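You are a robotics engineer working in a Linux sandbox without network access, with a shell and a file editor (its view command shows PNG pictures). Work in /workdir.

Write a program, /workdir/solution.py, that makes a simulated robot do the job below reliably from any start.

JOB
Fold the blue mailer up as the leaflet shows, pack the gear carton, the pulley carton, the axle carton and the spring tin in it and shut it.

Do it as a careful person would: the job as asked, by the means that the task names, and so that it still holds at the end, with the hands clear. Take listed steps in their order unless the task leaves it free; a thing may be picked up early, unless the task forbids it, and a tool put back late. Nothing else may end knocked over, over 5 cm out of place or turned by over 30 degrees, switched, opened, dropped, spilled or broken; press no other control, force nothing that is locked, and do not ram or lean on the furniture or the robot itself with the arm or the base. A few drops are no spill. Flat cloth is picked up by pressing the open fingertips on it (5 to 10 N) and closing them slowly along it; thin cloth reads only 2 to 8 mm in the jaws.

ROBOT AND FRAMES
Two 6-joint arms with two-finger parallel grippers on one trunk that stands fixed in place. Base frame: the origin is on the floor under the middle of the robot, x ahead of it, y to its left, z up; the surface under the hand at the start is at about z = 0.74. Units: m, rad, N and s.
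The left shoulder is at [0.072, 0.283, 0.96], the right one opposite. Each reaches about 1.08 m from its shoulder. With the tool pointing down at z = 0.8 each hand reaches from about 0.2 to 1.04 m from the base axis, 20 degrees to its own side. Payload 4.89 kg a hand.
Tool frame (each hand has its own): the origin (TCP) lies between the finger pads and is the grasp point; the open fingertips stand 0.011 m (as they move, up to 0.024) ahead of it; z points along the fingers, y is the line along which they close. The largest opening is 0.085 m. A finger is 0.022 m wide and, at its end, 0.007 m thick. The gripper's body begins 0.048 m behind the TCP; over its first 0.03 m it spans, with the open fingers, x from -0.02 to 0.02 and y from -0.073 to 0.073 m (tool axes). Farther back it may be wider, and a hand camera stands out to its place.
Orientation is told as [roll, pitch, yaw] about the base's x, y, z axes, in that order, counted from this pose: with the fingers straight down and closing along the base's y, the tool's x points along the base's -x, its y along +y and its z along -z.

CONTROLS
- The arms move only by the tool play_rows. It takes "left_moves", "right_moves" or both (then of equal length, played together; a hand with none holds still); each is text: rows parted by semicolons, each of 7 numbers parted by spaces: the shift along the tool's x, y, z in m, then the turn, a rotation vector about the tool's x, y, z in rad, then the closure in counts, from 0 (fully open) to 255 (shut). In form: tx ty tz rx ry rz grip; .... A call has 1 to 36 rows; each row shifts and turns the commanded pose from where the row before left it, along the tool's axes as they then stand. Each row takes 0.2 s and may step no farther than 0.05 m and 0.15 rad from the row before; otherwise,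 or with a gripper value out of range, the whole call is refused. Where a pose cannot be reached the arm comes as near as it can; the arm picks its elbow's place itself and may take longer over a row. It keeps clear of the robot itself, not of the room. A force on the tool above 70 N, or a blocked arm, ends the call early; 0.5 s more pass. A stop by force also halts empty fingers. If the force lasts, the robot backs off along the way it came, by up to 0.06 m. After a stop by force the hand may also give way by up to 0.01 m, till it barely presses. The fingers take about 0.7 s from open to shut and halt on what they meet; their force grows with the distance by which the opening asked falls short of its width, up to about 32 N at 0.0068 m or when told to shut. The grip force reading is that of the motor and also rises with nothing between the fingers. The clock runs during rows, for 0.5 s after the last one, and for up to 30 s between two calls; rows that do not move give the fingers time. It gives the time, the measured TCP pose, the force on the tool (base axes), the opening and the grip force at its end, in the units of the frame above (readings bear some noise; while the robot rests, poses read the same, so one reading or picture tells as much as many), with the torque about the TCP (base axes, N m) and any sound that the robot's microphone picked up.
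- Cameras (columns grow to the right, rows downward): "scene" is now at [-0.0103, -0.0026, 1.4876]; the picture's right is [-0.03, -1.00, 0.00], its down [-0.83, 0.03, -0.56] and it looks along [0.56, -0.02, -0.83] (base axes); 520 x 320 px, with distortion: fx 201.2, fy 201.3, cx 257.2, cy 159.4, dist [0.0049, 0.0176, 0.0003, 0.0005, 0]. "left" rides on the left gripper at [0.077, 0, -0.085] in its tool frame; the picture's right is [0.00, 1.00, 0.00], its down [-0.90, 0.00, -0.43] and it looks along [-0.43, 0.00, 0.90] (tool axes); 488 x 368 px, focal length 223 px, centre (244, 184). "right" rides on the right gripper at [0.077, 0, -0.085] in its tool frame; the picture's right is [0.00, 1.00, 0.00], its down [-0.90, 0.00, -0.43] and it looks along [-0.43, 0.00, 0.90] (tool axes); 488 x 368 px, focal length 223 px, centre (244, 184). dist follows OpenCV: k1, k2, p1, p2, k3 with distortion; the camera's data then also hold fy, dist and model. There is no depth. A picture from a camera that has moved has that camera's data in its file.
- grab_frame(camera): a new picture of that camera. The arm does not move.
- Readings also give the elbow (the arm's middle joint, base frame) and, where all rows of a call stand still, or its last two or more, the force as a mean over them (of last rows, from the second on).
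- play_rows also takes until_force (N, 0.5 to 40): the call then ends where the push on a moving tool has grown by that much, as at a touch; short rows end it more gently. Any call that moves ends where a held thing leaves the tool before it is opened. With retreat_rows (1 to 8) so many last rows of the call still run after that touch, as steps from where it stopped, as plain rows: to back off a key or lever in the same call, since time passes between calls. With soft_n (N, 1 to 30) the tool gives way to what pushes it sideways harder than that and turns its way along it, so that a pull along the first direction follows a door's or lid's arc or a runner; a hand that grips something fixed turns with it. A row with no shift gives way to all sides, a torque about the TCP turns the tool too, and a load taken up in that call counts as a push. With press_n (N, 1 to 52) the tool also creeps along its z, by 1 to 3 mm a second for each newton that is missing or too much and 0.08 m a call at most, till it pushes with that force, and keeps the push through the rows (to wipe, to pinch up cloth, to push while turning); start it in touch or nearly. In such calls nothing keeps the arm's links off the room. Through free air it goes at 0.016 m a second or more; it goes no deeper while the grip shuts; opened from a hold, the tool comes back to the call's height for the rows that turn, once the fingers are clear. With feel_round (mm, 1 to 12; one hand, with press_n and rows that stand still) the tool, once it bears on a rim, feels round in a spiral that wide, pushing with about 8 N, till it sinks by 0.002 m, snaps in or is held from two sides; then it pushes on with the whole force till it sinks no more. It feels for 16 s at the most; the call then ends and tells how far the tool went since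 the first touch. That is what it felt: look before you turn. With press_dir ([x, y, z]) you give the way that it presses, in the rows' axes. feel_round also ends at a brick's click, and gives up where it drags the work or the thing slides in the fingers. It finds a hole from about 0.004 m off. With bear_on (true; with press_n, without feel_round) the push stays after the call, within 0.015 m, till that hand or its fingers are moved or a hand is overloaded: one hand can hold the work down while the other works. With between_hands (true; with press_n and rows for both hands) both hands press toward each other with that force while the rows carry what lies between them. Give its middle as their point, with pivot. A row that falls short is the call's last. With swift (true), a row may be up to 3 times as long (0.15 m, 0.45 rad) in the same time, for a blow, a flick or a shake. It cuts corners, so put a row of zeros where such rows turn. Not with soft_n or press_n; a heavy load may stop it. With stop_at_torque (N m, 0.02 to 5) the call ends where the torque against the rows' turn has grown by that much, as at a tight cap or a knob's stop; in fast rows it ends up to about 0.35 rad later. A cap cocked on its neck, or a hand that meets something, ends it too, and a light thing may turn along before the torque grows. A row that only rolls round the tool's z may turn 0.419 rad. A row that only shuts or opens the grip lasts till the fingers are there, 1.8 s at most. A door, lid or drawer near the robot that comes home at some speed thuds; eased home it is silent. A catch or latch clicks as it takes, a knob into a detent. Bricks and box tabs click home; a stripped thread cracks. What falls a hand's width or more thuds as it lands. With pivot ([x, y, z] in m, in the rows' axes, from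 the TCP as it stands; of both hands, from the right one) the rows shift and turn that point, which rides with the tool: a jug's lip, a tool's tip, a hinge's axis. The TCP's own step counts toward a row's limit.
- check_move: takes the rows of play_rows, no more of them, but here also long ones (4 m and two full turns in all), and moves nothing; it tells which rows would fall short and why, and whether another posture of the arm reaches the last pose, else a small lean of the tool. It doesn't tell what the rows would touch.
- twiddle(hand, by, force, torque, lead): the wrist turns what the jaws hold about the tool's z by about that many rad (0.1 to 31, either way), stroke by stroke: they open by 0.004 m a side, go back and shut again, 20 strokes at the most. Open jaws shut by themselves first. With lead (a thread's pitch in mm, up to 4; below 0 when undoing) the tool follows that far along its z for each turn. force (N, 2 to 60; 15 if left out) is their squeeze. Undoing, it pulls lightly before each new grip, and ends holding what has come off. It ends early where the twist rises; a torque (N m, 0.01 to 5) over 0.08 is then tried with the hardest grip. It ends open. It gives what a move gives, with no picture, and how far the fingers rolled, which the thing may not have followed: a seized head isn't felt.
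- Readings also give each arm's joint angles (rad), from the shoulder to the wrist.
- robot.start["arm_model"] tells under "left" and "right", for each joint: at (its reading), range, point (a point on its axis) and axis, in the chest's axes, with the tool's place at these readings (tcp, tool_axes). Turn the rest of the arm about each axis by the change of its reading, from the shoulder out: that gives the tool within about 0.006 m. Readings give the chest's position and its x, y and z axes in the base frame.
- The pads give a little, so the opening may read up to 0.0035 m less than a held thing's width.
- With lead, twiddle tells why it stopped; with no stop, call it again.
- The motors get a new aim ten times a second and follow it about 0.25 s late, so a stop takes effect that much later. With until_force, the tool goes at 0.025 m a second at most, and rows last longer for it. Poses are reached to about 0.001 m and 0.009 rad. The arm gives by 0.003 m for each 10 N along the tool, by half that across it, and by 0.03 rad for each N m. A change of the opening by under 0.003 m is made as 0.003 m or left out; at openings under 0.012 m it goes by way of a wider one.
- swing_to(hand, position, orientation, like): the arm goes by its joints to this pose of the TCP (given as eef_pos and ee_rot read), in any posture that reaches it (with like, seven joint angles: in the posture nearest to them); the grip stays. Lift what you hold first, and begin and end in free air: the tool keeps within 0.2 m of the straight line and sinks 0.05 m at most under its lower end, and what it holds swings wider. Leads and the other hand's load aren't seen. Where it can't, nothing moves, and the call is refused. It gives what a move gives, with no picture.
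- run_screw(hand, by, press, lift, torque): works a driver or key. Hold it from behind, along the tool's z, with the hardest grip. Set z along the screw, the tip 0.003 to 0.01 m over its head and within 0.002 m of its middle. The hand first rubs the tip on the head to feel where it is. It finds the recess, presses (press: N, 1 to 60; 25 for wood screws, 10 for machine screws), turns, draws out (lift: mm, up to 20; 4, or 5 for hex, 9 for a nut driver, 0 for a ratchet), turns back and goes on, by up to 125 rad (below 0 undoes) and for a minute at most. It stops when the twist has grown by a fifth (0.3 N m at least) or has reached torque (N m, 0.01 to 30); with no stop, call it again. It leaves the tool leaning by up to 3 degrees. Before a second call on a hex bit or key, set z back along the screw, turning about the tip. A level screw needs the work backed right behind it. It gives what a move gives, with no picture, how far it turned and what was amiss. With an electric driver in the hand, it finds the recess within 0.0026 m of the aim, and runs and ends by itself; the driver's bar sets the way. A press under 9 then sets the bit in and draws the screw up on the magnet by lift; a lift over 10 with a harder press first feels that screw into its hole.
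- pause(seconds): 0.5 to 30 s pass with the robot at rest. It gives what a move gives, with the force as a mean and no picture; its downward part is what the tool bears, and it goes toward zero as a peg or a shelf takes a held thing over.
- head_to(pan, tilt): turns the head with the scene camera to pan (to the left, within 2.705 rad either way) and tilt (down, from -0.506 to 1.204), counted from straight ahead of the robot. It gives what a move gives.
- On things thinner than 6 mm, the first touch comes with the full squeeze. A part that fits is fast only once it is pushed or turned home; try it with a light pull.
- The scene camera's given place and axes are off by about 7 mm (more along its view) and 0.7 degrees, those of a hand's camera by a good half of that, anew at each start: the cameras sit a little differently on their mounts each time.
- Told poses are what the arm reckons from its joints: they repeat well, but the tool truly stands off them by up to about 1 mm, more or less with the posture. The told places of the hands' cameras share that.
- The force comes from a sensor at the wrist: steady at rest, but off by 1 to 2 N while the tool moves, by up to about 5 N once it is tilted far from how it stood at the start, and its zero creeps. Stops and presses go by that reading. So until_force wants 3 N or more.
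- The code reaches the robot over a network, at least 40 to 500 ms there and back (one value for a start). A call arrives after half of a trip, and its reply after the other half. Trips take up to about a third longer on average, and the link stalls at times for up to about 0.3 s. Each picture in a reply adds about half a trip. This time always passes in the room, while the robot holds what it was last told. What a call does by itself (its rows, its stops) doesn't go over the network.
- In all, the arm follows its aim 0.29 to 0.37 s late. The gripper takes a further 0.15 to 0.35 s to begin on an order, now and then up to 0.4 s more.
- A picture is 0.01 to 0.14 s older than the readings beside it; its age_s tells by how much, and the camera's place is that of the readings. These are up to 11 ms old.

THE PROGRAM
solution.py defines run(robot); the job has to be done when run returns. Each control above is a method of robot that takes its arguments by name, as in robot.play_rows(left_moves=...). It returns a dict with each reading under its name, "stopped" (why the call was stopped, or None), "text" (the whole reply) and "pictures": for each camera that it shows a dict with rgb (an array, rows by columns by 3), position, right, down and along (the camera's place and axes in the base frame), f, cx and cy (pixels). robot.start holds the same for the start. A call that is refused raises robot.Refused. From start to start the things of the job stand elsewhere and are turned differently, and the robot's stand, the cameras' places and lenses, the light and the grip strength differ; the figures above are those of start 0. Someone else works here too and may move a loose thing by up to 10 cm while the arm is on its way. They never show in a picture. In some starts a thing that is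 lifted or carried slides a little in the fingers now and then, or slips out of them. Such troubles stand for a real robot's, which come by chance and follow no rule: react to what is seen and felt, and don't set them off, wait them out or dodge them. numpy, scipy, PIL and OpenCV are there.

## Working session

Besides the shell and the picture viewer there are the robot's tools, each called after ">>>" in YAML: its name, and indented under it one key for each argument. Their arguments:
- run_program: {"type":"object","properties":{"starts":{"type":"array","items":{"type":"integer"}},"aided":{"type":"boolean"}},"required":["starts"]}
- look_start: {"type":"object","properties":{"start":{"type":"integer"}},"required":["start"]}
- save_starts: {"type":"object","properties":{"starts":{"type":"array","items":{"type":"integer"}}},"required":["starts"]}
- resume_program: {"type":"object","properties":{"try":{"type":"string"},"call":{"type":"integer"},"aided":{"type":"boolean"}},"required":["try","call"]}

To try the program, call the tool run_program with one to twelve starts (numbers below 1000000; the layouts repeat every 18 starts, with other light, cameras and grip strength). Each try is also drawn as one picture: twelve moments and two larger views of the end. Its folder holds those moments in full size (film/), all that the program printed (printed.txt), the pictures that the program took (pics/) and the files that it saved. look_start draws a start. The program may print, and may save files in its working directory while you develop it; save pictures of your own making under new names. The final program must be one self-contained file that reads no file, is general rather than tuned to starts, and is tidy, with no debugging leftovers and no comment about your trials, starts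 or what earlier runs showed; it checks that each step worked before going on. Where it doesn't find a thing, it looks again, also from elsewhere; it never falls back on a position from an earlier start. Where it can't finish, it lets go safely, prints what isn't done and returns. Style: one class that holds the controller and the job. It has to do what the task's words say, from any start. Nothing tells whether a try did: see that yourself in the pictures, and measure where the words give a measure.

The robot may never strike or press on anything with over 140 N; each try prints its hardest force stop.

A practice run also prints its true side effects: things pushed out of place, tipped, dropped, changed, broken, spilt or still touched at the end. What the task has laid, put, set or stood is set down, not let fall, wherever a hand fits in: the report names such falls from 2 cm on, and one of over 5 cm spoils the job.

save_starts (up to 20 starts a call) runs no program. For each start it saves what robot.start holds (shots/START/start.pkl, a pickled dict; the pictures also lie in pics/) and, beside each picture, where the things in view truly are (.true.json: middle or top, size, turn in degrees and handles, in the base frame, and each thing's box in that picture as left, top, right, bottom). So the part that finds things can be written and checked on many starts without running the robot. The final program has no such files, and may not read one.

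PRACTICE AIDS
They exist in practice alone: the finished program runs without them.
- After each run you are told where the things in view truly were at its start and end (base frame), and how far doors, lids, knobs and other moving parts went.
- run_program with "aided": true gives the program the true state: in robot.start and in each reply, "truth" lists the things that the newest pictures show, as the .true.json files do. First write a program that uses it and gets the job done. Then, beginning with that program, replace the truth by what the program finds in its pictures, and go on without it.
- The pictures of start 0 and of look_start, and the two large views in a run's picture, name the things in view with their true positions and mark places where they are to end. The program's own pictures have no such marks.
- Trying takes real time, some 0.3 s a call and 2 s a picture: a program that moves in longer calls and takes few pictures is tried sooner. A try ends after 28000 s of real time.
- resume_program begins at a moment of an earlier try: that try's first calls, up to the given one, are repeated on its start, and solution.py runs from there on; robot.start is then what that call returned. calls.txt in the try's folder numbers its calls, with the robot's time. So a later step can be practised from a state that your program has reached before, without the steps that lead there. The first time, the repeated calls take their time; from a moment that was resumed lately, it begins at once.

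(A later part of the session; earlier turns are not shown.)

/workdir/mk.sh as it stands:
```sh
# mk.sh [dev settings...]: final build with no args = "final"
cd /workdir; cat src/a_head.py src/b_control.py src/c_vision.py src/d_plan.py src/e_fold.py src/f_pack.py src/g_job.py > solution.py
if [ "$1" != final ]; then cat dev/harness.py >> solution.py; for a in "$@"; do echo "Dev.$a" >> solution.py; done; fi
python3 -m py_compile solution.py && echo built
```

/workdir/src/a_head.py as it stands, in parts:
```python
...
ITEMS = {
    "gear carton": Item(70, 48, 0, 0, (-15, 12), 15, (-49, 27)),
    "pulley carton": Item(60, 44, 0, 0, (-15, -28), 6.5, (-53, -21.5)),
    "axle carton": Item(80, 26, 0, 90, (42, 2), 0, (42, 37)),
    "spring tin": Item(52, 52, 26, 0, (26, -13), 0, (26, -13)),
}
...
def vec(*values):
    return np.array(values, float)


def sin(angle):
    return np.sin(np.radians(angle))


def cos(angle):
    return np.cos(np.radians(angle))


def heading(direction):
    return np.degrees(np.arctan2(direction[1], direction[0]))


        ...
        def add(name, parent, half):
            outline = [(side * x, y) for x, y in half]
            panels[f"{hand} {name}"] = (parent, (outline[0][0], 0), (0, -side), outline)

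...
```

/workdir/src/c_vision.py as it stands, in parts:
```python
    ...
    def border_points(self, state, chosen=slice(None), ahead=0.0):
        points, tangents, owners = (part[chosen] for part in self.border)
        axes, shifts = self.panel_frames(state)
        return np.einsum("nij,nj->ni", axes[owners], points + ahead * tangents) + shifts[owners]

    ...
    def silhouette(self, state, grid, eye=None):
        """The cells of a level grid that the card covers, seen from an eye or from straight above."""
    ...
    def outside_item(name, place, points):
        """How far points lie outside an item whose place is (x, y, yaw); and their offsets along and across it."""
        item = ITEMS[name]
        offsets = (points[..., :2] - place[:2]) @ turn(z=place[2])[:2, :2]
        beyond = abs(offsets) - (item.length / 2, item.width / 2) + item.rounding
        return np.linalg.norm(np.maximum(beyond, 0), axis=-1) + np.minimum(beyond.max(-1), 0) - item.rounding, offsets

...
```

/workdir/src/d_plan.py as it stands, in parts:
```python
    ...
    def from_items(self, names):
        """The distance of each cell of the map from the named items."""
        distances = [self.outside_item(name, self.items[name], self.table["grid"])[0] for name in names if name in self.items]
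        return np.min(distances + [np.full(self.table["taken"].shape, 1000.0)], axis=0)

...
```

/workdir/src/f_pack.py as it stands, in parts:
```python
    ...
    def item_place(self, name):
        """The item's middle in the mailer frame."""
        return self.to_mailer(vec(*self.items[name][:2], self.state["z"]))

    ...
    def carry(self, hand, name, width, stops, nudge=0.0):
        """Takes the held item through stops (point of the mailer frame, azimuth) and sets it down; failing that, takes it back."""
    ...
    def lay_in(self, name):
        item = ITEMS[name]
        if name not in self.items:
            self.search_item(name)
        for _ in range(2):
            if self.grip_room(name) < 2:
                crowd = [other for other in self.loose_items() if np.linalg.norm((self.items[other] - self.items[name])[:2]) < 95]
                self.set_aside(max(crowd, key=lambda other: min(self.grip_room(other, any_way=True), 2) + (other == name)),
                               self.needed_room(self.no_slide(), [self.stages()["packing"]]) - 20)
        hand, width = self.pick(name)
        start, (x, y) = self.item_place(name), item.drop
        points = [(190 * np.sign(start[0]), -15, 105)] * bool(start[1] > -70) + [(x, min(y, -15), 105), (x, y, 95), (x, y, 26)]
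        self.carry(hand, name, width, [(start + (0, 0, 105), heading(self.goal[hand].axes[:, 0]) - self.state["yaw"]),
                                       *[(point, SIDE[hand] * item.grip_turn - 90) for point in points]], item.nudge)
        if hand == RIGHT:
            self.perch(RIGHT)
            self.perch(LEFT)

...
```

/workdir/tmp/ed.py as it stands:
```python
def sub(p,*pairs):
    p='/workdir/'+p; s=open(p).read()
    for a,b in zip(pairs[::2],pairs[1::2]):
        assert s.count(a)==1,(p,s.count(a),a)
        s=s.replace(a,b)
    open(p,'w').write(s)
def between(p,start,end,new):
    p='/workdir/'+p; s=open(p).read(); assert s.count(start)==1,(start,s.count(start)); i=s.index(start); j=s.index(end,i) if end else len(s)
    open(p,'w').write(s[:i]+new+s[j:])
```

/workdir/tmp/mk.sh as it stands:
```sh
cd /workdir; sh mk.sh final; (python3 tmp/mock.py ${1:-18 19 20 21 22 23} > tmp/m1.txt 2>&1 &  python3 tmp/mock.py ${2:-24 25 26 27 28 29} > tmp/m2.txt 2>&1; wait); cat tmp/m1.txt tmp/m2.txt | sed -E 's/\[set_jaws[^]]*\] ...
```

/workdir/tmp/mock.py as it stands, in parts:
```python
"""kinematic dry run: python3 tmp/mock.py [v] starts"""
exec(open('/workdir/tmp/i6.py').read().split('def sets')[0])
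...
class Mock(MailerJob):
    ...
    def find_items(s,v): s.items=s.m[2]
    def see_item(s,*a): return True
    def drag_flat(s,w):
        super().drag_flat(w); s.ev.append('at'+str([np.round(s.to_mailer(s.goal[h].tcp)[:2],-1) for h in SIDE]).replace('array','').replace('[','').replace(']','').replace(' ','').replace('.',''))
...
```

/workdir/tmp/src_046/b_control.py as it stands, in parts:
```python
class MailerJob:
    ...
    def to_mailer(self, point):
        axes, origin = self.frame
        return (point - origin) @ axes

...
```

```bash
cd /workdir; cat > tmp/e1.py <<'E'
exec(open('tmp/ed.py').read())
sub('tmp/mock.py','''    def see_item(s,*a): return True
''','''    def see_item(s,n,v,half):
        if os.environ.get('R') and half==130:
            if not hasattr(s,'rng'): s.rng=np.random.default_rng(s.n+int(os.environ['R'])); s.mv=set()
            if n not in s.mv and s.rng.random()<.3:
                s.mv.add(n); low=s.border_points(s.state); low=low[low[:,2]<770]
                for _ in range(50):
                    a=s.rng.random()*360; p=s.items[n]+vec(cos(a),sin(a),0)*s.rng.uniform(60,100); g=s.table['grid']; m=s.outside_item(n,p,g)[0]<4
                    if s.outside_item(n,p,low)[0].min()>4 and not(abs(s.to_mailer(vec(*p[:2],0))[:2])<(110,65)).all() and (s.state['back']>30 or not s.silhouette(s.state,g)[m].any()) and s.table['from edge'][m].min()>0 and not s.table['taken'][m].any() and s.from_items(set(ITEMS)-{n})[m].min()>0:
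                        s.items[n]=p; s.ev.append('MOVED-%s(%d,%d)'%(n[0],*s.item_place(n)[:2])); break
        return True
''')
E
python3 tmp/e1.py; sed -i "s/|Mishap'/|Mishap|MOVED'/" tmp/mk.sh; time R=1 sh tmp/mk.sh "18 19 20 21 22 23 24 25 26" "27 28 29 30 31 32 33 35" 2>&1 | sed -E 's/at\([^ ]*//g' | grep -E "start|MOVED|Mishap|Giv|Error|line|pack" | cut -c1-200
```

```text
start 18
   packing the gear carton MOVED-g(-290,26) 
start 19
   lifting the back wall MOVED-s(-306,14) aside-s91  
   packing the gear carton slide6(409,-332,-102) 
   packing the pulley carton [pick:1355 r leeway 2] 
   packing the axle carton MOVED-a(-252,57)    
start 20
   raising the front wall aside-g30 MOVED-g(-176,116) 
Mishap in raising the front wall: there is no room to take the gear carton.
   packing the pulley carton MOVED-p(-286,349)
Mishap in packing the pulley carton: there is no room to take the pulley carton.
   packing the pulley carton aside-p413 [pick:1367 l leaflet 24]   [carry:1379 l leaflet 25]
   packing the axle carton MOVED-a(-121,193) 
   packing the spring tin MOVED-s(-297,224) 
start 21
   lifting the back wall MOVED-g(-291,220) aside-g64 slide8(609,-158,-17)  slide8(569,-158,-57)    
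   packing the axle carton MOVED-a(-310,-55) 
start 22
   packing the pulley carton MOVED-p(-295,268) 
   packing the axle carton MOVED-a(-289,0) 
   packing the spring tin MOVED-s(-171,-169) 
start 23
   squaring the back wall aside-g166 MOVED-a(-250,70) aside-a61 MOVED-g(-148,-125) aside-g47 aside-a240 MOVED-s(-225,-96) aside-s53 slide8(583,-31,-97) slide5(533,18,-107)   
   packing the gear carton slide5(542,18,-107) 
   packing the pulley carton MOVED-p(-284,126) 
start 24
   packing the gear carton MOVED-g(-261,8) 
   packing the pulley carton MOVED-p(-336,-49) 
   packing the axle carton MOVED-a(-233,19) 
start 25
   packing the gear carton MOVED-g(-292,-23) 
   packing the axle carton MOVED-a(-314,100) 
start 26
   packing the pulley carton MOVED-p(-328,210) 
   packing the axle carton MOVED-a(-310,166) 
start 27
   packing the pulley carton MOVED-p(-242,29) 
start 28
   packing the gear carton MOVED-g(-219,-69) 
   packing the pulley carton MOVED-p(-307,-139) 
   packing the spring tin MOVED-s(-302,94) 
start 29
   folding the left back ear MOVED-g(-342,-19) aside-g63 
   packing the spring tin MOVED-s(-391,193) 
start 30
   packing the gear carton MOVED-g(-212,-107) 
   packing the axle carton MOVED-a(-238,66) 
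   packing the spring tin MOVED-s(-182,199) 
start 31
   packing the gear carton MOVED-g(-320,-55) 
start 32
   packing the gear carton MOVED-g(-236,-93) 
   packing the pulley carton MOVED-p(-199,102) 
   packing the axle carton MOVED-a(-267,55) 
start 33
   lifting the back wall MOVED-a(-265,-51) aside-a104 aside-p41 slide8(368,-111,-93)    [drag_flat:937 r wrists 124] 
start 35
   squaring the back wall MOVED-g(-358,-133) aside-g95 slide8(562,-174,-55) 
   packing the spring tin MOVED-s(-312,154) 
real	2m47.856s
user	4m31.916s
sys	0m0.873s
```

```bash
cd /workdir; cat > tmp/e1.py <<'E'
exec(open('tmp/ed.py').read())
sub('src/f_pack.py','''        points = [(190 * np.sign(start[0]), -15, 105)] * bool(start[1] > -70) + [(x, min(y, -15), 105), (x, y, 95), (x, y, 26)]
        self.carry(hand, name, width, [(start + (0, 0, 105), heading(self.goal[hand].axes[:, 0]) - self.state["yaw"]),
''','''        beside = np.copysign(190, start[0])
        lifted = [start + (0, 0, 105)] + [(beside, start[1], 105)] * bool(abs(start[0]) < 190 and start[1] > 0)
        points = [(beside, -15, 105)] * bool(start[1] > -70) + [(x, min(y, -15), 105), (x, y, 95), (x, y, 26)]
        self.carry(hand, name, width, [*[(point, heading(self.goal[hand].axes[:, 0]) - self.state["yaw"]) for point in lifted],
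''')
E
python3 tmp/e1.py; R=1 sh tmp/mk.sh "20" "30" 2>&1 | sed -E 's/at\([^ ]*//g' | cut -c1-200; sh mk.sh
```

```text
built
start 20
   raising the front wall aside-g30 MOVED-g(-176,116) 
Mishap in raising the front wall: there is no room to take the gear carton.
   raising the front wall slide7(463,-199,-87)  aside-g77 [drag_flat:937 l gear -2] 
   rolling the right wall [land:280 r taken 0]
   packing the pulley carton MOVED-p(-286,349)
Mishap in packing the pulley carton: there is no room to take the pulley carton.
   packing the pulley carton aside-p413 [pick:1367 l leaflet 24]   [carry:1379 l leaflet 25]
   packing the axle carton MOVED-a(-121,193) 
   packing the spring tin MOVED-s(-297,224) 
   shutting the lid slide7(463,-129,-82)    
start 30
   raising the front wall slide4(574,-178,-65) 
   packing the gear carton MOVED-g(-212,-107) 
   packing the axle carton MOVED-a(-238,66) 
   packing the spring tin MOVED-s(-182,199) 
   shutting the lid slide2(564,-178,-55)    
built
```

>>> run_program:
  starts: [73,75,77,91,92,93,94,95,98,99,105,107]
  aided: true

```text
start 73: the program ran to its end; ended at 2301 s after 1196 calls; force stops 6, the hardest at 76 N; side effects: none; picture: runs/047_start73/film.png
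truly, at the start (base frame, m): blue mailer middle [0.38, -0.501, 0.741], turned -98.0 degrees; gear carton middle [0.277, -0.084, 0.749], turned 109.0 degrees; blue mailer inside top [0.384, -0.502, 0.743], turned -98.0 degrees; pulley carton middle [0.277, -0.207, 0.749], turned 121.0 degrees; axle carton middle [0.541, -0.156, 0.748], turned -71.0 degrees; spring tin middle [0.377, -0.227, 0.749], turned -103.0 degrees; blue mailer right outer wall middle [0.361, -0.64, 0.741], turned to 0.0 degrees (shut 90.0, open 0.0); blue mailer right back ear middle [0.453, -0.645, 0.741], turned to 0.0 degrees (shut 90.0, open 0.0); blue mailer right wall top middle [0.357, -0.675, 0.741], turned to 0.0 degrees (shut 90.0, open 0.0); blue mailer right inner wall middle [0.352, -0.709, 0.741], turned to 0.0 degrees (shut 90.0, open 0.0); blue mailer back wall middle [0.472, -0.514, 0.741], turned to -0.0 degrees (shut 90.0, open 0.0); steel yoke ring middle [0.4, -0.775, 0.756], turned 90.0 degrees; blue mailer right front ear middle [0.272, -0.621, 0.741], turned to -0.0 degrees (shut 90.0, open 0.0); blue mailer right lid wing middle [0.548, -0.645, 0.741], turned to 0.0 degrees (shut 90.0, open 0.0); red magnet middle [0.295, -0.764, 0.759], turned -90.0 degrees; blue mailer front wall middle [0.288, -0.489, 0.741], turned to 0.0 degrees (shut 90.0, open 0.0)
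truly, at the end (base frame, m): blue mailer middle [0.633, -0.274, 0.741], turned -93.0 degrees; gear carton middle [0.646, -0.211, 0.752], turned 87.0 degrees; blue mailer inside top [0.637, -0.274, 0.743], turned -93.0 degrees; pulley carton middle [0.6, -0.203, 0.752], turned 87.0 degrees; axle carton middle [0.609, -0.324, 0.751], turned -139.0 degrees; spring tin middle [0.6, -0.271, 0.752], turned -41.0 degrees; blue mailer tuck flap middle [0.606, -0.272, 0.906], turned to 61.2 degrees (shut 90.0, open 0.0); blue mailer left lid wing middle [0.65, -0.179, 0.845], turned to 92.3 degrees (shut 90.0, open 0.0); blue mailer left wall top middle [0.639, -0.169, 0.805], turned to 85.9 degrees (shut 90.0, open 0.0); blue mailer lid middle [0.665, -0.276, 0.856], turned to 31.8 degrees (shut 90.0, open 0.0); blue mailer left inner wall middle [0.639, -0.173, 0.774], turned to 93.4 degrees (shut 90.0, open 0.0); blue mailer left outer wall middle [0.639, -0.166, 0.773], turned to 89.6 degrees (shut 90.0, open 0.0); blue mailer front wall middle [0.571, -0.27, 0.773], turned to 89.0 degrees (shut 90.0, open 0.0); blue mailer right lid wing middle [0.639, -0.37, 0.845], turned to 93.4 degrees (shut 90.0, open 0.0); blue mailer back wall middle [0.695, -0.278, 0.773], turned to 89.0 degrees (shut 90.0, open 0.0); blue mailer right wall top middle [0.627, -0.379, 0.805], turned to 86.3 degrees (shut 90.0, open 0.0)
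truly, parts that move: blue mailer right outer wall turns from 90 (shut) to 0 (open) degrees: 0 at the start, 0 to 90.4 on the way, 89.6 at the end; blue mailer right back ear turns from 90 (shut) to 0 (open) degrees: 0 at the start, -18.4 to 150.5 on the way, 89.5 at the end; blue mailer right wall top turns from 90 (shut) to 0 (open) degrees: 0 at the start, -0.3 to 99.3 on the way, 86.3 at the end; blue mailer right inner wall turns from 90 (shut) to 0 (open) degrees: 0 at the start, 0 to 107.9 on the way, 93.1 at the end; blue mailer back wall turns from 90 (shut) to 0 (open) degrees: -0 at the start, -1.5 to 151.8 on the way, 89 at the end; blue mailer right front ear turns from 90 (shut) to 0 (open) degrees: -0 at the start, -48.8 to 150.7 on the way, 89.5 at the end; blue mailer right lid wing turns from 90 (shut) to 0 (open) degrees: 0 at the start, 0 to 157.6 on the way, 93.4 at the end; blue mailer front wall turns from 90 (shut) to 0 (open) degrees: 0 at the start, 0 to 153.7 on the way, 89 at the end

start 75: the program ran to its end; ended at 1378 s after 612 calls; force stops 0; side effects: none; picture: runs/047_start75/film.png
truly, at the start (base frame, m): blue mailer middle [0.668, -0.099, 0.741], turned 22.0 degrees; gear carton middle [0.365, -0.037, 0.749], turned -176.0 degrees; blue mailer inside top [0.666, -0.096, 0.743], turned 22.0 degrees; pulley carton middle [0.336, 0.098, 0.749], turned 85.0 degrees; axle carton middle [0.393, 0.141, 0.748], turned -47.0 degrees; spring tin middle [0.476, 0.205, 0.749], turned -178.0 degrees; blue mailer left outer wall middle [0.538, -0.152, 0.741], turned to 0.0 degrees (shut 90.0, open 0.0); blue mailer left front ear middle [0.58, -0.234, 0.741], turned to -0.0 degrees (shut 90.0, open 0.0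); blue mailer left wall top middle [0.506, -0.165, 0.741], turned to 0.0 degrees (shut 90.0, open 0.0); blue mailer left inner wall middle [0.474, -0.178, 0.741], turned to 0.0 degrees (shut 90.0, open 0.0); blue mailer front wall middle [0.703, -0.185, 0.741], turned to 0.0 degrees (shut 90.0, open 0.0); blue mailer left back ear middle [0.51, -0.065, 0.741], turned to 0.0 degrees (shut 90.0, open 0.0); blue mailer back wall middle [0.632, -0.013, 0.741], turned to -0.0 degrees (shut 90.0, open 0.0); blue mailer tuck flap middle [0.564, 0.153, 0.741], turned to -0.0 degrees (shut 90.0, open 0.0); door lever middle [0.573, 0.66, 1.021], turned to -0.0 degrees (shut 0.0, open 40.0); blue mailer left lid wing middle [0.486, 0.027, 0.741], turned to 0.0 degrees (shut 90.0, open 0.0)
truly, at the end (base frame, m): blue mailer left wall top middle [0.518, -0.051, 0.804], turned to 92.3 degrees (shut 90.0, open 0.0); blue mailer right wall top middle [0.635, -0.226, 0.804], turned to 93.4 degrees (shut 90.0, open 0.0); blue mailer left lid wing middle [0.524, -0.059, 0.779], turned to 93.4 degrees (shut 90.0, open 0.0); blue mailer left outer wall middle [0.516, -0.048, 0.773], turned to 89.6 degrees (shut 90.0, open 0.0); blue mailer right lid wing middle [0.63, -0.218, 0.779], turned to 91.9 degrees (shut 90.0, open 0.0); blue mailer right outer wall middle [0.636, -0.229, 0.773], turned to 89.6 degrees (shut 90.0, open 0.0); blue mailer left inner wall middle [0.52, -0.054, 0.773], turned to 87.0 degrees (shut 90.0, open 0.0); blue mailer right inner wall middle [0.632, -0.223, 0.773], turned to 85.9 degrees (shut 90.0, open 0.0); blue mailer lid middle [0.577, -0.138, 0.802], turned to 91.5 degrees (shut 90.0, open 0.0); blue mailer front wall middle [0.525, -0.173, 0.773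], turned to 89.6 degrees (shut 90.0, open 0.0); blue mailer back wall middle [0.627, -0.105, 0.773], turned to 90.7 degrees (shut 90.0, open 0.0); steel yoke ring middle [0.866, -0.371, 0.756], turned 135.0 degrees; brown bearing bridge middle [0.979, -0.315, 0.744], turned -45.0 degrees
truly, parts that move: blue mailer left outer wall turns from 90 (shut) to 0 (open) degrees: 0 at the start, -1.6 to 90.4 on the way, 89.6 at the end; blue mailer left front ear turns from 90 (shut) to 0 (open) degrees: -0 at the start, -51.6 to 152.5 on the way, 89.5 at the end; blue mailer left wall top turns from 90 (shut) to 0 (open) degrees: 0 at the start, -1.6 to 98.9 on the way, 92.3 at the end; blue mailer left inner wall turns from 90 (shut) to 0 (open) degrees: 0 at the start, -0.1 to 109.7 on the way, 87 at the end; blue mailer front wall turns from 90 (shut) to 0 (open) degrees: 0 at the start, 0 to 154.5 on the way, 89.6 at the end; blue mailer left back ear turns from 90 (shut) to 0 (open) degrees: 0 at the start, -39.1 to 150.5 on the way, 89.6 at the end; blue mailer back wall turns from 90 (shut) to 0 (open) degrees: -0 at the start, -1.7 to 150.9 on the way, 90.7 at the end; blue mailer tuck flap turns from 90 (shut) to 0 (open) degrees: -0 at the start, -0 to 98.6 on the way, 88.1 at the end

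start 77: the program ran to its end; ended at 1570 s after 947 calls; force stops 0; side effects: none; picture: runs/047_start77/film.png
truly, at the start (base frame, m): blue mailer middle [0.713, -0.103, 0.741], turned -53.0 degrees; gear carton middle [0.57, 0.165, 0.749], turned 113.0 degrees; blue mailer inside top [0.716, -0.1, 0.743], turned -53.0 degrees; pulley carton middle [0.464, 0.001, 0.749], turned 100.0 degrees; axle carton middle [0.633, 0.22, 0.748], turned 148.0 degrees; spring tin middle [0.525, 0.096, 0.749], turned -137.0 degrees; blue mailer right front ear middle [0.719, -0.263, 0.741], turned to -0.0 degrees (shut 90.0, open 0.0); blue mailer front wall middle [0.639, -0.158, 0.741], turned to 0.0 degrees (shut 90.0, open 0.0); blue mailer right outer wall middle [0.797, -0.214, 0.741], turned to 0.0 degrees (shut 90.0, open 0.0); blue mailer right wall top middle [0.818, -0.242, 0.741], turned to 0.0 degrees (shut 90.0, open 0.0); blue mailer right inner wall middle [0.839, -0.269, 0.741], turned to 0.0 degrees (shut 90.0, open 0.0); blue mailer right back ear middle [0.866, -0.153, 0.741], turned to 0.0 degrees (shut 90.0, open 0.0); blue mailer left inner wall middle [0.587, 0.064, 0.741], turned to 0.0 degrees (shut 90.0, open 0.0); blue mailer left front ear middle [0.56, -0.052, 0.741], turned to -0.0 degrees (shut 90.0, open 0.0); blue mailer back wall middle [0.787, -0.046, 0.741], turned to -0.0 degrees (shut 90.0, open 0.0); blue mailer left wall top middle [0.607, 0.037, 0.741], turned to 0.0 degrees (shut 90.0, open 0.0)
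truly, at the end (base frame, m): blue mailer middle [0.54, 0.025, 0.741], turned -112.0 degrees; gear carton middle [0.586, 0.067, 0.752], turned 70.0 degrees; blue mailer inside top [0.544, 0.024, 0.743], turned -112.0 degrees; pulley carton middle [0.543, 0.089, 0.752], turned 70.0 degrees; axle carton middle [0.56, -0.025, 0.751], turned 68.0 degrees; spring tin middle [0.52, 0.007, 0.752], turned -153.0 degrees; blue mailer left lid wing middle [0.615, 0.107, 0.866], turned to 74.9 degrees (shut 90.0, open 0.0); blue mailer right lid wing middle [0.541, -0.078, 0.866], turned to 93.8 degrees (shut 90.0, open 0.0); blue mailer right wall top middle [0.502, -0.073, 0.804], turned to 93.4 degrees (shut 90.0, open 0.0); blue mailer left wall top middle [0.579, 0.123, 0.804], turned to 93.5 degrees (shut 90.0, open 0.0); blue mailer right outer wall middle [0.501, -0.076, 0.773], turned to 89.6 degrees (shut 90.0, open 0.0); blue mailer left outer wall middle [0.58, 0.126, 0.773], turned to 89.6 degrees (shut 90.0, open 0.0); blue mailer right inner wall middle [0.503, -0.069, 0.773], turned to 85.9 degrees (shut 90.0, open 0.0); blue mailer left inner wall middle [0.578, 0.119, 0.773], turned to 85.8 degrees (shut 90.0, open 0.0); blue mailer tuck flap middle [0.577, 0.011, 0.941], turned to 54.5 degrees (shut 90.0, open 0.0); blue mailer lid middle [0.598, 0.002, 0.864], turned to -1.2 degrees (shut 90.0, open 0.0)
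truly, parts that move: blue mailer right front ear turns from 90 (shut) to 0 (open) degrees: -0 at the start, -52.3 to 150.8 on the way, 89.5 at the end; blue mailer front wall turns from 90 (shut) to 0 (open) degrees: 0 at the start, 0 to 154.7 on the way, 89.9 at the end; blue mailer right outer wall turns from 90 (shut) to 0 (open) degrees: 0 at the start, 0 to 90.4 on the way, 89.6 at the end; blue mailer right wall top turns from 90 (shut) to 0 (open) degrees: 0 at the start, -0.2 to 99.4 on the way, 93.4 at the end; blue mailer right inner wall turns from 90 (shut) to 0 (open) degrees: 0 at the start, 0 to 107.8 on the way, 85.9 at the end; blue mailer right back ear turns from 90 (shut) to 0 (open) degrees: 0 at the start, -36.9 to 151.3 on the way, 89.5 at the end; blue mailer left inner wall turns from 90 (shut) to 0 (open) degrees: 0 at the start, 0 to 109.9 on the way, 85.8 at the end; blue mailer left front ear turns from 90 (shut) to 0 (open) degrees: -0 at the start, -52.3 to 150.1 on the way, 89.5 at the end

start 91: the program ran to its end; ended at 1386 s after 814 calls; force stops 2, the hardest at 70 N; side effects: none; picture: runs/047_start91/film.png
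truly, at the start (base frame, m): blue mailer middle [0.38, -0.501, 0.741], turned -98.0 degrees; gear carton middle [0.277, -0.084, 0.749], turned 109.0 degrees; blue mailer inside top [0.384, -0.502, 0.743], turned -98.0 degrees; pulley carton middle [0.277, -0.207, 0.749], turned 121.0 degrees; axle carton middle [0.541, -0.156, 0.748], turned -71.0 degrees; spring tin middle [0.377, -0.227, 0.749], turned -103.0 degrees; blue mailer back wall middle [0.472, -0.514, 0.741], turned to -0.0 degrees (shut 90.0, open 0.0); blue mailer right back ear middle [0.453, -0.645, 0.741], turned to 0.0 degrees (shut 90.0, open 0.0); blue mailer right outer wall middle [0.361, -0.64, 0.741], turned to 0.0 degrees (shut 90.0, open 0.0); blue mailer lid middle [0.563, -0.526, 0.741], turned to -0.0 degrees (shut 90.0, open 0.0); blue mailer front wall middle [0.288, -0.489, 0.741], turned to 0.0 degrees (shut 90.0, open 0.0); blue mailer left back ear middle [0.488, -0.382, 0.741], turned to 0.0 degrees (shut 90.0, open 0.0); blue mailer left outer wall middle [0.398, -0.363, 0.741], turned to 0.0 degrees (shut 90.0, open 0.0); blue mailer right wall top middle [0.357, -0.675, 0.741], turned to 0.0 degrees (shut 90.0, open 0.0); blue mailer right lid wing middle [0.548, -0.645, 0.741], turned to 0.0 degrees (shut 90.0, open 0.0); blue mailer right front ear middle [0.272, -0.621, 0.741], turned to -0.0 degrees (shut 90.0, open 0.0)
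truly, at the end (base frame, m): blue mailer left wall top middle [0.472, -0.096, 0.805], turned to 89.4 degrees (shut 90.0, open 0.0); blue mailer right wall top middle [0.565, -0.285, 0.804], turned to 93.3 degrees (shut 90.0, open 0.0); blue mailer left lid wing middle [0.476, -0.104, 0.779], turned to 93.0 degrees (shut 90.0, open 0.0); blue mailer left outer wall middle [0.47, -0.093, 0.773], turned to 89.6 degrees (shut 90.0, open 0.0); blue mailer right lid wing middle [0.562, -0.277, 0.779], turned to 89.1 degrees (shut 90.0, open 0.0); blue mailer right outer wall middle [0.566, -0.288, 0.773], turned to 89.6 degrees (shut 90.0, open 0.0); blue mailer left inner wall middle [0.473, -0.099, 0.774], turned to 90.0 degrees (shut 90.0, open 0.0); blue mailer right inner wall middle [0.563, -0.281, 0.773], turned to 86.0 degrees (shut 90.0, open 0.0); blue mailer lid middle [0.519, -0.19, 0.802], turned to 91.5 degrees (shut 90.0, open 0.0); blue mailer front wall middle [0.463, -0.218, 0.773], turned to 89.4 degrees (shut 90.0, open 0.0); blue mailer back wall middle [0.573, -0.163, 0.773], turned to 90.7 degrees (shut 90.0, open 0.0); leaflet middle [0.793, -0.401, 0.873], turned -88.0 degrees
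truly, parts that move: blue mailer back wall turns from 90 (shut) to 0 (open) degrees: -0 at the start, -1.6 to 152.3 on the way, 90.7 at the end; blue mailer right back ear turns from 90 (shut) to 0 (open) degrees: 0 at the start, -18.5 to 150.3 on the way, 89.5 at the end; blue mailer right outer wall turns from 90 (shut) to 0 (open) degrees: 0 at the start, 0 to 90.4 on the way, 89.6 at the end; blue mailer lid turns from 90 (shut) to 0 (open) degrees: -0 at the start, -57.7 to 91.5 on the way, 91.5 at the end; blue mailer front wall turns from 90 (shut) to 0 (open) degrees: 0 at the start, 0 to 152.6 on the way, 89.4 at the end; blue mailer left back ear turns from 90 (shut) to 0 (open) degrees: 0 at the start, -44 to 150.9 on the way, 89.5 at the end; blue mailer left outer wall turns from 90 (shut) to 0 (open) degrees: 0 at the start, -2.6 to 90.4 on the way, 89.6 at the end; blue mailer right wall top turns from 90 (shut) to 0 (open) degrees: 0 at the start, -0.1 to 99.3 on the way, 93.3 at the end

start 92: the program ran to its end; ended at 1040 s after 632 calls; force stops 0; side effects: none; picture: runs/047_start92/film.png
truly, at the start (base frame, m): blue mailer middle [0.393, -0.17, 0.741], turned -87.0 degrees; gear carton middle [0.542, 0.069, 0.749], turned 152.0 degrees; blue mailer inside top [0.397, -0.17, 0.743], turned -87.0 degrees; pulley carton middle [0.713, 0.126, 0.749], turned -66.0 degrees; axle carton middle [0.697, 0.02, 0.748], turned 145.0 degrees; spring tin middle [0.618, 0.179, 0.749], turned -125.0 degrees; blue mailer back wall middle [0.486, -0.165, 0.741], turned to -0.0 degrees (shut 90.0, open 0.0); blue mailer lid middle [0.577, -0.16, 0.741], turned to -0.0 degrees (shut 90.0, open 0.0); blue mailer right lid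 wing middle [0.584, -0.281, 0.741], turned to 0.0 degrees (shut 90.0, open 0.0); blue mailer right back ear middle [0.491, -0.298, 0.741], turned to 0.0 degrees (shut 90.0, open 0.0); blue mailer tuck flap middle [0.665, -0.156, 0.741], turned to -0.0 degrees (shut 90.0, open 0.0); blue mailer left lid wing middle [0.571, -0.04, 0.741], turned to 0.0 degrees (shut 90.0, open 0.0); blue mailer left back ear middle [0.477, -0.033, 0.741], turned to 0.0 degrees (shut 90.0, open 0.0); blue mailer right outer wall middle [0.4, -0.31, 0.741], turned to 0.0 degrees (shut 90.0, open 0.0); blue mailer right wall top middle [0.402, -0.345, 0.741], turned to 0.0 degrees (shut 90.0, open 0.0); blue mailer left outer wall middle [0.385, -0.031, 0.741], turned to 0.0 degrees (shut 90.0, open 0.0)
truly, at the end (base frame, m): red magnet middle [0.395, -0.514, 0.759], turned -90.0 degrees; blue magnet middle [0.395, -0.589, 0.759], turned -90.0 degrees; steel yoke ring middle [0.5, -0.525, 0.756], turned 90.0 degrees; motor foot middle [0.5, -0.69, 0.786], turned -90.0 degrees; blue mailer right wall top middle [0.469, -0.261, 0.804], turned to 93.5 degrees (shut 90.0, open 0.0); brown bearing bridge middle [0.62, -0.565, 0.744], turned -90.0 degrees; blue mailer right outer wall middle [0.469, -0.264, 0.773], turned to 89.6 degrees (shut 90.0, open 0.0); blue mailer right inner wall middle [0.468, -0.257, 0.773], turned to 85.8 degrees (shut 90.0, open 0.0); copper armature middle [0.635, -0.756, 0.798], turned 90.0 degrees; blue mailer left wall top middle [0.448, -0.052, 0.804], turned to 91.9 degrees (shut 90.0, open 0.0)
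truly, parts that move: blue mailer back wall turns from 90 (shut) to 0 (open) degrees: -0 at the start, -1.8 to 150.8 on the way, 90.7 at the end; blue mailer lid turns from 90 (shut) to 0 (open) degrees: -0 at the start, -54.7 to 91.5 on the way, 91.5 at the end; blue mailer right lid wing turns from 90 (shut) to 0 (open) degrees: 0 at the start, -0.3 to 155.1 on the way, 92.1 at the end; blue mailer right back ear turns from 90 (shut) to 0 (open) degrees: 0 at the start, -16.4 to 150.2 on the way, 89.5 at the end; blue mailer tuck flap turns from 90 (shut) to 0 (open) degrees: -0 at the start, -0 to 98.3 on the way, 88.1 at the end; blue mailer left lid wing turns from 90 (shut) to 0 (open) degrees: 0 at the start, -0.6 to 155.3 on the way, 92.3 at the end; blue mailer left back ear turns from 90 (shut) to 0 (open) degrees: 0 at the start, -38.5 to 152.6 on the way, 89.6 at the end; blue mailer right outer wall turns from 90 (shut) to 0 (open) degrees: 0 at the start, 0 to 90.4 on the way, 89.6 at the end

start 93: the program ran to its end; ended at 559 s after 294 calls; force stops 1, the hardest at 70 N; side effects: none; picture: runs/047_start93/film.png
truly, at the start (base frame, m): blue mailer middle [0.668, -0.099, 0.741], turned 22.0 degrees; gear carton middle [0.365, -0.037, 0.749], turned -176.0 degrees; blue mailer inside top [0.666, -0.096, 0.743], turned 22.0 degrees; pulley carton middle [0.336, 0.098, 0.749], turned 85.0 degrees; axle carton middle [0.393, 0.141, 0.748], turned -47.0 degrees; spring tin middle [0.476, 0.205, 0.749], turned -178.0 degrees; blue mailer left front ear middle [0.58, -0.234, 0.741], turned to -0.0 degrees (shut 90.0, open 0.0); blue mailer left outer wall middle [0.538, -0.152, 0.741], turned to 0.0 degrees (shut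 90.0, open 0.0); blue mailer left wall top middle [0.506, -0.165, 0.741], turned to 0.0 degrees (shut 90.0, open 0.0); blue mailer left inner wall middle [0.474, -0.178, 0.741], turned to 0.0 degrees (shut 90.0, open 0.0); blue mailer front wall middle [0.703, -0.185, 0.741], turned to 0.0 degrees (shut 90.0, open 0.0); blue mailer left back ear middle [0.51, -0.065, 0.741], turned to 0.0 degrees (shut 90.0, open 0.0); blue mailer tuck flap middle [0.564, 0.153, 0.741], turned to -0.0 degrees (shut 90.0, open 0.0); door lever middle [0.573, 0.66, 1.021], turned to -0.0 degrees (shut 0.0, open 40.0); red magnet middle [0.784, -0.438, 0.759], turned -45.0 degrees; blue mailer back wall middle [0.632, -0.013, 0.741], turned to -0.0 degrees (shut 90.0, open 0.0)
truly, at the end (base frame, m): blue mailer middle [0.132, -0.523, 0.087], turned 6.0 degrees; gear carton middle [0.298, -0.003, 0.749], turned -176.0 degrees; blue mailer inside top [0.133, -0.527, 0.088], turned 6.0 degrees; pulley carton middle [0.336, 0.098, 0.749], turned 85.0 degrees; axle carton middle [0.393, 0.141, 0.748], turned -47.0 degrees; spring tin middle [0.476, 0.205, 0.749], turned -178.0 degrees; door lever middle [0.573, 0.66, 1.021], turned to -0.0 degrees (shut 0.0, open 40.0)
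truly, parts that move: blue mailer left front ear turns from 90 (shut) to 0 (open) degrees: -0 at the start, -51.4 to 0.1 on the way, -23.1 at the end; blue mailer left outer wall turns from 90 (shut) to 0 (open) degrees: 0 at the start, -1.5 to 0.1 on the way, -0.1 at the end; blue mailer left wall top turns from 90 (shut) to 0 (open) degrees: 0 at the start, -1.5 to 0 on the way, -1 at the end; blue mailer left inner wall turns from 90 (shut) to 0 (open) degrees: 0 at the start, 0 to 1.8 on the way, 0.9 at the end; blue mailer front wall turns from 90 (shut) to 0 (open) degrees: 0 at the start, 0 to 154.5 on the way, 89.3 at the end; blue mailer left back ear turns from 90 (shut) to 0 (open) degrees: 0 at the start, 0 to 1.1 on the way, 1.1 at the end; blue mailer tuck flap turns from 90 (shut) to 0 (open) degrees: -0 at the start, -0 to 4.5 on the way, 1.8 at the end; door lever turns from 0 (shut) to 40 (open) degrees: -0 at the start, -0 to -0 on the way, -0 at the end

start 94: the program ran to its end; ended at 1081 s after 674 calls; force stops 1, the hardest at 70 N; side effects: none; picture: runs/047_start94/film.png
truly, at the start (base frame, m): blue mailer middle [0.383, -0.186, 0.741], turned -63.0 degrees; gear carton middle [0.322, 0.159, 0.749], turned -94.0 degrees; blue mailer inside top [0.387, -0.184, 0.743], turned -63.0 degrees; pulley carton middle [0.609, 0.124, 0.749], turned -175.0 degrees; axle carton middle [0.485, 0.128, 0.748], turned 151.0 degrees; spring tin middle [0.258, 0.064, 0.749], turned -174.0 degrees; blue mailer right back ear middle [0.525, -0.262, 0.741], turned to 0.0 degrees (shut 90.0, open 0.0); blue mailer right lid wing middle [0.603, -0.209, 0.741], turned to 0.0 degrees (shut 90.0, open 0.0); blue mailer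 back wall middle [0.466, -0.143, 0.741], turned to -0.0 degrees (shut 90.0, open 0.0); blue mailer right outer wall middle [0.447, -0.31, 0.741], turned to 0.0 degrees (shut 90.0, open 0.0); blue mailer lid middle [0.547, -0.102, 0.741], turned to -0.0 degrees (shut 90.0, open 0.0); blue mailer right wall top middle [0.463, -0.341, 0.741], turned to 0.0 degrees (shut 90.0, open 0.0); blue mailer right inner wall middle [0.478, -0.372, 0.741], turned to 0.0 degrees (shut 90.0, open 0.0); blue mailer tuck flap middle [0.626, -0.062, 0.741], turned to -0.0 degrees (shut 90.0, open 0.0); leaflet middle [0.799, -0.14, 0.873], turned -91.0 degrees; blue mailer right front ear middle [0.362, -0.345, 0.741], turned to -0.0 degrees (shut 90.0, open 0.0)
truly, at the end (base frame, m): blue mailer right wall top middle [0.448, -0.257, 0.804], turned to 93.4 degrees (shut 90.0, open 0.0); blue mailer left wall top middle [0.435, -0.047, 0.804], turned to 92.3 degrees (shut 90.0, open 0.0); blue mailer right lid wing middle [0.448, -0.248, 0.779], turned to 92.2 degrees (shut 90.0, open 0.0); blue mailer left lid wing middle [0.437, -0.056, 0.779], turned to 91.8 degrees (shut 90.0, open 0.0); blue mailer right outer wall middle [0.448, -0.261, 0.773], turned to 89.6 degrees (shut 90.0, open 0.0); blue mailer left outer wall middle [0.435, -0.044, 0.773], turned to 89.6 degrees (shut 90.0, open 0.0); blue mailer right inner wall middle [0.448, -0.254, 0.773], turned to 85.9 degrees (shut 90.0, open 0.0); blue mailer left inner wall middle [0.435, -0.051, 0.773], turned to 87.1 degrees (shut 90.0, open 0.0); blue mailer lid middle [0.443, -0.152, 0.802], turned to 91.5 degrees (shut 90.0, open 0.0); blue mailer front wall middle [0.38, -0.156, 0.773], turned to 89.5 degrees (shut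 90.0, open 0.0); steel yoke ring middle [0.4, -0.525, 0.756], turned 90.0 degrees; red magnet middle [0.295, -0.514, 0.759], turned -90.0 degrees; blue mailer back wall middle [0.503, -0.149, 0.773], turned to 90.7 degrees (shut 90.0, open 0.0); blue magnet middle [0.295, -0.589, 0.759], turned -90.0 degrees; brown bearing bridge middle [0.52, -0.565, 0.744], turned -90.0 degrees; motor foot middle [0.4, -0.69, 0.786], turned -90.0 degrees
truly, parts that move: blue mailer right back ear turns from 90 (shut) to 0 (open) degrees: 0 at the start, -18.5 to 149.7 on the way, 89.5 at the end; blue mailer right lid wing turns from 90 (shut) to 0 (open) degrees: 0 at the start, -0.8 to 155.1 on the way, 92.2 at the end; blue mailer back wall turns from 90 (shut) to 0 (open) degrees: -0 at the start, -1.6 to 152.1 on the way, 90.7 at the end; blue mailer right outer wall turns from 90 (shut) to 0 (open) degrees: 0 at the start, 0 to 90.4 on the way, 89.6 at the end; blue mailer lid turns from 90 (shut) to 0 (open) degrees: -0 at the start, -56.5 to 91.5 on the way, 91.5 at the end; blue mailer right wall top turns from 90 (shut) to 0 (open) degrees: 0 at the start, -0.7 to 99.1 on the way, 93.4 at the end; blue mailer right inner wall turns from 90 (shut) to 0 (open) degrees: 0 at the start, 0 to 108.2 on the way, 85.9 at the end; blue mailer tuck flap turns from 90 (shut) to 0 (open) degrees: -0 at the start, -0.4 to 98.5 on the way, 88.1 at the end

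start 95: the program ran to its end; ended at 1358 s after 719 calls; force stops 0; side effects: none; picture: runs/047_start95/film.png
truly, at the start (base frame, m): blue mailer middle [0.713, -0.103, 0.741], turned -53.0 degrees; gear carton middle [0.57, 0.165, 0.749], turned 113.0 degrees; blue mailer inside top [0.716, -0.1, 0.743], turned -53.0 degrees; pulley carton middle [0.464, 0.001, 0.749], turned 100.0 degrees; axle carton middle [0.633, 0.22, 0.748], turned 148.0 degrees; spring tin middle [0.525, 0.096, 0.749], turned -137.0 degrees; blue mailer right front ear middle [0.719, -0.263, 0.741], turned to -0.0 degrees (shut 90.0, open 0.0); blue mailer right wall top middle [0.818, -0.242, 0.741], turned to 0.0 degrees (shut 90.0, open 0.0); blue mailer right outer wall middle [0.797, -0.214, 0.741], turned to 0.0 degrees (shut 90.0, open 0.0); blue mailer right inner wall middle [0.839, -0.269, 0.741], turned to 0.0 degrees (shut 90.0, open 0.0); blue mailer front wall middle [0.639, -0.158, 0.741], turned to 0.0 degrees (shut 90.0, open 0.0); blue mailer right back ear middle [0.866, -0.153, 0.741], turned to 0.0 degrees (shut 90.0, open 0.0); red magnet middle [0.926, -0.438, 0.759], turned -45.0 degrees; blue mailer left inner wall middle [0.587, 0.064, 0.741], turned to 0.0 degrees (shut 90.0, open 0.0); blue mailer left wall top middle [0.607, 0.037, 0.741], turned to 0.0 degrees (shut 90.0, open 0.0); blue mailer back wall middle [0.787, -0.046, 0.741], turned to -0.0 degrees (shut 90.0, open 0.0)
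truly, at the end (base frame, m): blue mailer right wall top middle [0.66, -0.204, 0.804], turned to 93.5 degrees (shut 90.0, open 0.0); blue mailer left wall top middle [0.55, -0.024, 0.804], turned to 92.2 degrees (shut 90.0, open 0.0); blue mailer right outer wall middle [0.662, -0.207, 0.773], turned to 89.6 degrees (shut 90.0, open 0.0); blue mailer right lid wing middle [0.655, -0.195, 0.779], turned to 93.9 degrees (shut 90.0, open 0.0); blue mailer left lid wing middle [0.555, -0.03, 0.779], turned to 89.1 degrees (shut 90.0, open 0.0); blue mailer left outer wall middle [0.549, -0.021, 0.773], turned to 89.6 degrees (shut 90.0, open 0.0); blue mailer right inner wall middle [0.658, -0.201, 0.773], turned to 85.9 degrees (shut 90.0, open 0.0); blue mailer left inner wall middle [0.552, -0.027, 0.773], turned to 87.1 degrees (shut 90.0, open 0.0); blue mailer lid middle [0.606, -0.113, 0.802], turned to 91.5 degrees (shut 90.0, open 0.0); blue mailer front wall middle [0.552, -0.146, 0.773], turned to 89.7 degrees (shut 90.0, open 0.0); blue mailer back wall middle [0.657, -0.082, 0.773], turned to 90.7 degrees (shut 90.0, open 0.0); red magnet middle [0.926, -0.438, 0.759], turned -45.0 degrees; steel yoke ring middle [1.008, -0.371, 0.756], turned 135.0 degrees; blue magnet middle [0.979, -0.491, 0.759], turned -45.0 degrees
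truly, parts that move: blue mailer right front ear turns from 90 (shut) to 0 (open) degrees: -0 at the start, -53.2 to 150 on the way, 89.5 at the end; blue mailer right wall top turns from 90 (shut) to 0 (open) degrees: 0 at the start, -0.3 to 99.1 on the way, 93.5 at the end; blue mailer right outer wall turns from 90 (shut) to 0 (open) degrees: 0 at the start, 0 to 90.4 on the way, 89.6 at the end; blue mailer right inner wall turns from 90 (shut) to 0 (open) degrees: 0 at the start, 0 to 107.5 on the way, 85.9 at the end; blue mailer front wall turns from 90 (shut) to 0 (open) degrees: 0 at the start, 0 to 155 on the way, 89.7 at the end; blue mailer right back ear turns from 90 (shut) to 0 (open) degrees: 0 at the start, -14.1 to 150.9 on the way, 89.5 at the end; blue mailer left inner wall turns from 90 (shut) to 0 (open) degrees: 0 at the start, 0 to 108.8 on the way, 87.1 at the end; blue mailer left wall top turns from 90 (shut) to 0 (open) degrees: 0 at the start, -2.1 to 98.6 on the way, 92.2 at the end

start 98: the program ran to its end; ended at 1380 s after 749 calls; force stops 1, the hardest at 70 N; side effects: none; picture: runs/047_start98/film.png
truly, at the start (base frame, m): blue mailer middle [0.39, -0.137, 0.741], turned -113.0 degrees; gear carton middle [0.251, 0.169, 0.749], turned 71.0 degrees; blue mailer inside top [0.394, -0.138, 0.743], turned -113.0 degrees; pulley carton middle [0.673, 0.102, 0.749], turned 31.0 degrees; axle carton middle [0.564, 0.102, 0.748], turned 127.0 degrees; spring tin middle [0.372, 0.161, 0.749], turned -112.0 degrees; door lever middle [0.922, 0.411, 1.021], turned to -0.0 degrees (shut 0.0, open 40.0); blue mailer lid middle [0.56, -0.209, 0.741], turned to -0.0 degrees (shut 90.0, open 0.0);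 blue mailer back wall middle [0.476, -0.173, 0.741], turned to -0.0 degrees (shut 90.0, open 0.0); blue mailer right lid wing middle [0.514, -0.32, 0.741], turned to 0.0 degrees (shut 90.0, open 0.0); blue mailer right back ear middle [0.423, -0.294, 0.741], turned to 0.0 degrees (shut 90.0, open 0.0); blue mailer tuck flap middle [0.641, -0.243, 0.741], turned to -0.0 degrees (shut 90.0, open 0.0); blue mailer left lid wing middle [0.608, -0.098, 0.741], turned to 0.0 degrees (shut 90.0, open 0.0); blue mailer right outer wall middle [0.335, -0.265, 0.741], turned to 0.0 degrees (shut 90.0, open 0.0); leaflet middle [0.792, -0.183, 0.873], turned -90.0 degrees; blue mailer left back ear middle [0.526, -0.05, 0.741], turned to 0.0 degrees (shut 90.0, open 0.0)
truly, at the end (base frame, m): blue mailer left wall top middle [0.444, -0.043, 0.804], turned to 92.8 degrees (shut 90.0, open 0.0); blue mailer right wall top middle [0.45, -0.253, 0.804], turned to 93.5 degrees (shut 90.0, open 0.0); blue mailer left lid wing middle [0.445, -0.052, 0.779], turned to 92.0 degrees (shut 90.0, open 0.0); blue mailer left outer wall middle [0.444, -0.04, 0.773], turned to 89.6 degrees (shut 90.0, open 0.0); blue mailer right lid wing middle [0.45, -0.244, 0.779], turned to 91.8 degrees (shut 90.0, open 0.0); blue mailer right outer wall middle [0.45, -0.257, 0.773], turned to 89.6 degrees (shut 90.0, open 0.0); blue mailer left inner wall middle [0.444, -0.047, 0.773], turned to 86.5 degrees (shut 90.0, open 0.0); blue mailer right inner wall middle [0.45, -0.249, 0.773], turned to 85.9 degrees (shut 90.0, open 0.0); blue mailer lid middle [0.447, -0.148, 0.802], turned to 91.5 degrees (shut 90.0, open 0.0); blue mailer front wall middle [0.385, -0.15, 0.773], turned to 89.7 degrees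 (shut 90.0, open 0.0); blue mailer back wall middle [0.508, -0.146, 0.773], turned to 90.7 degrees (shut 90.0, open 0.0); steel yoke ring middle [0.4, -0.525, 0.756], turned 90.0 degrees; red magnet middle [0.295, -0.514, 0.759], turned -90.0 degrees; blue magnet middle [0.295, -0.589, 0.759], turned -90.0 degrees; brown bearing bridge middle [0.52, -0.565, 0.744], turned -90.0 degrees; motor foot middle [0.4, -0.69, 0.786], turned -90.0 degrees
truly, parts that move: door lever turns from 0 (shut) to 40 (open) degrees: -0 at the start, -0 to -0 on the way, -0 at the end; blue mailer lid turns from 90 (shut) to 0 (open) degrees: -0 at the start, -55.7 to 91.5 on the way, 91.5 at the end; blue mailer back wall turns from 90 (shut) to 0 (open) degrees: -0 at the start, -1.7 to 151 on the way, 90.7 at the end; blue mailer right lid wing turns from 90 (shut) to 0 (open) degrees: 0 at the start, -0.5 to 154.2 on the way, 91.8 at the end; blue mailer right back ear turns from 90 (shut) to 0 (open) degrees: 0 at the start, -17 to 151.7 on the way, 89.5 at the end; blue mailer tuck flap turns from 90 (shut) to 0 (open) degrees: -0 at the start, -0 to 102.5 on the way, 88.1 at the end; blue mailer left lid wing turns from 90 (shut) to 0 (open) degrees: 0 at the start, -0.9 to 154.5 on the way, 92 at the end; blue mailer right outer wall turns from 90 (shut) to 0 (open) degrees: 0 at the start, 0 to 90.4 on the way, 89.6 at the end

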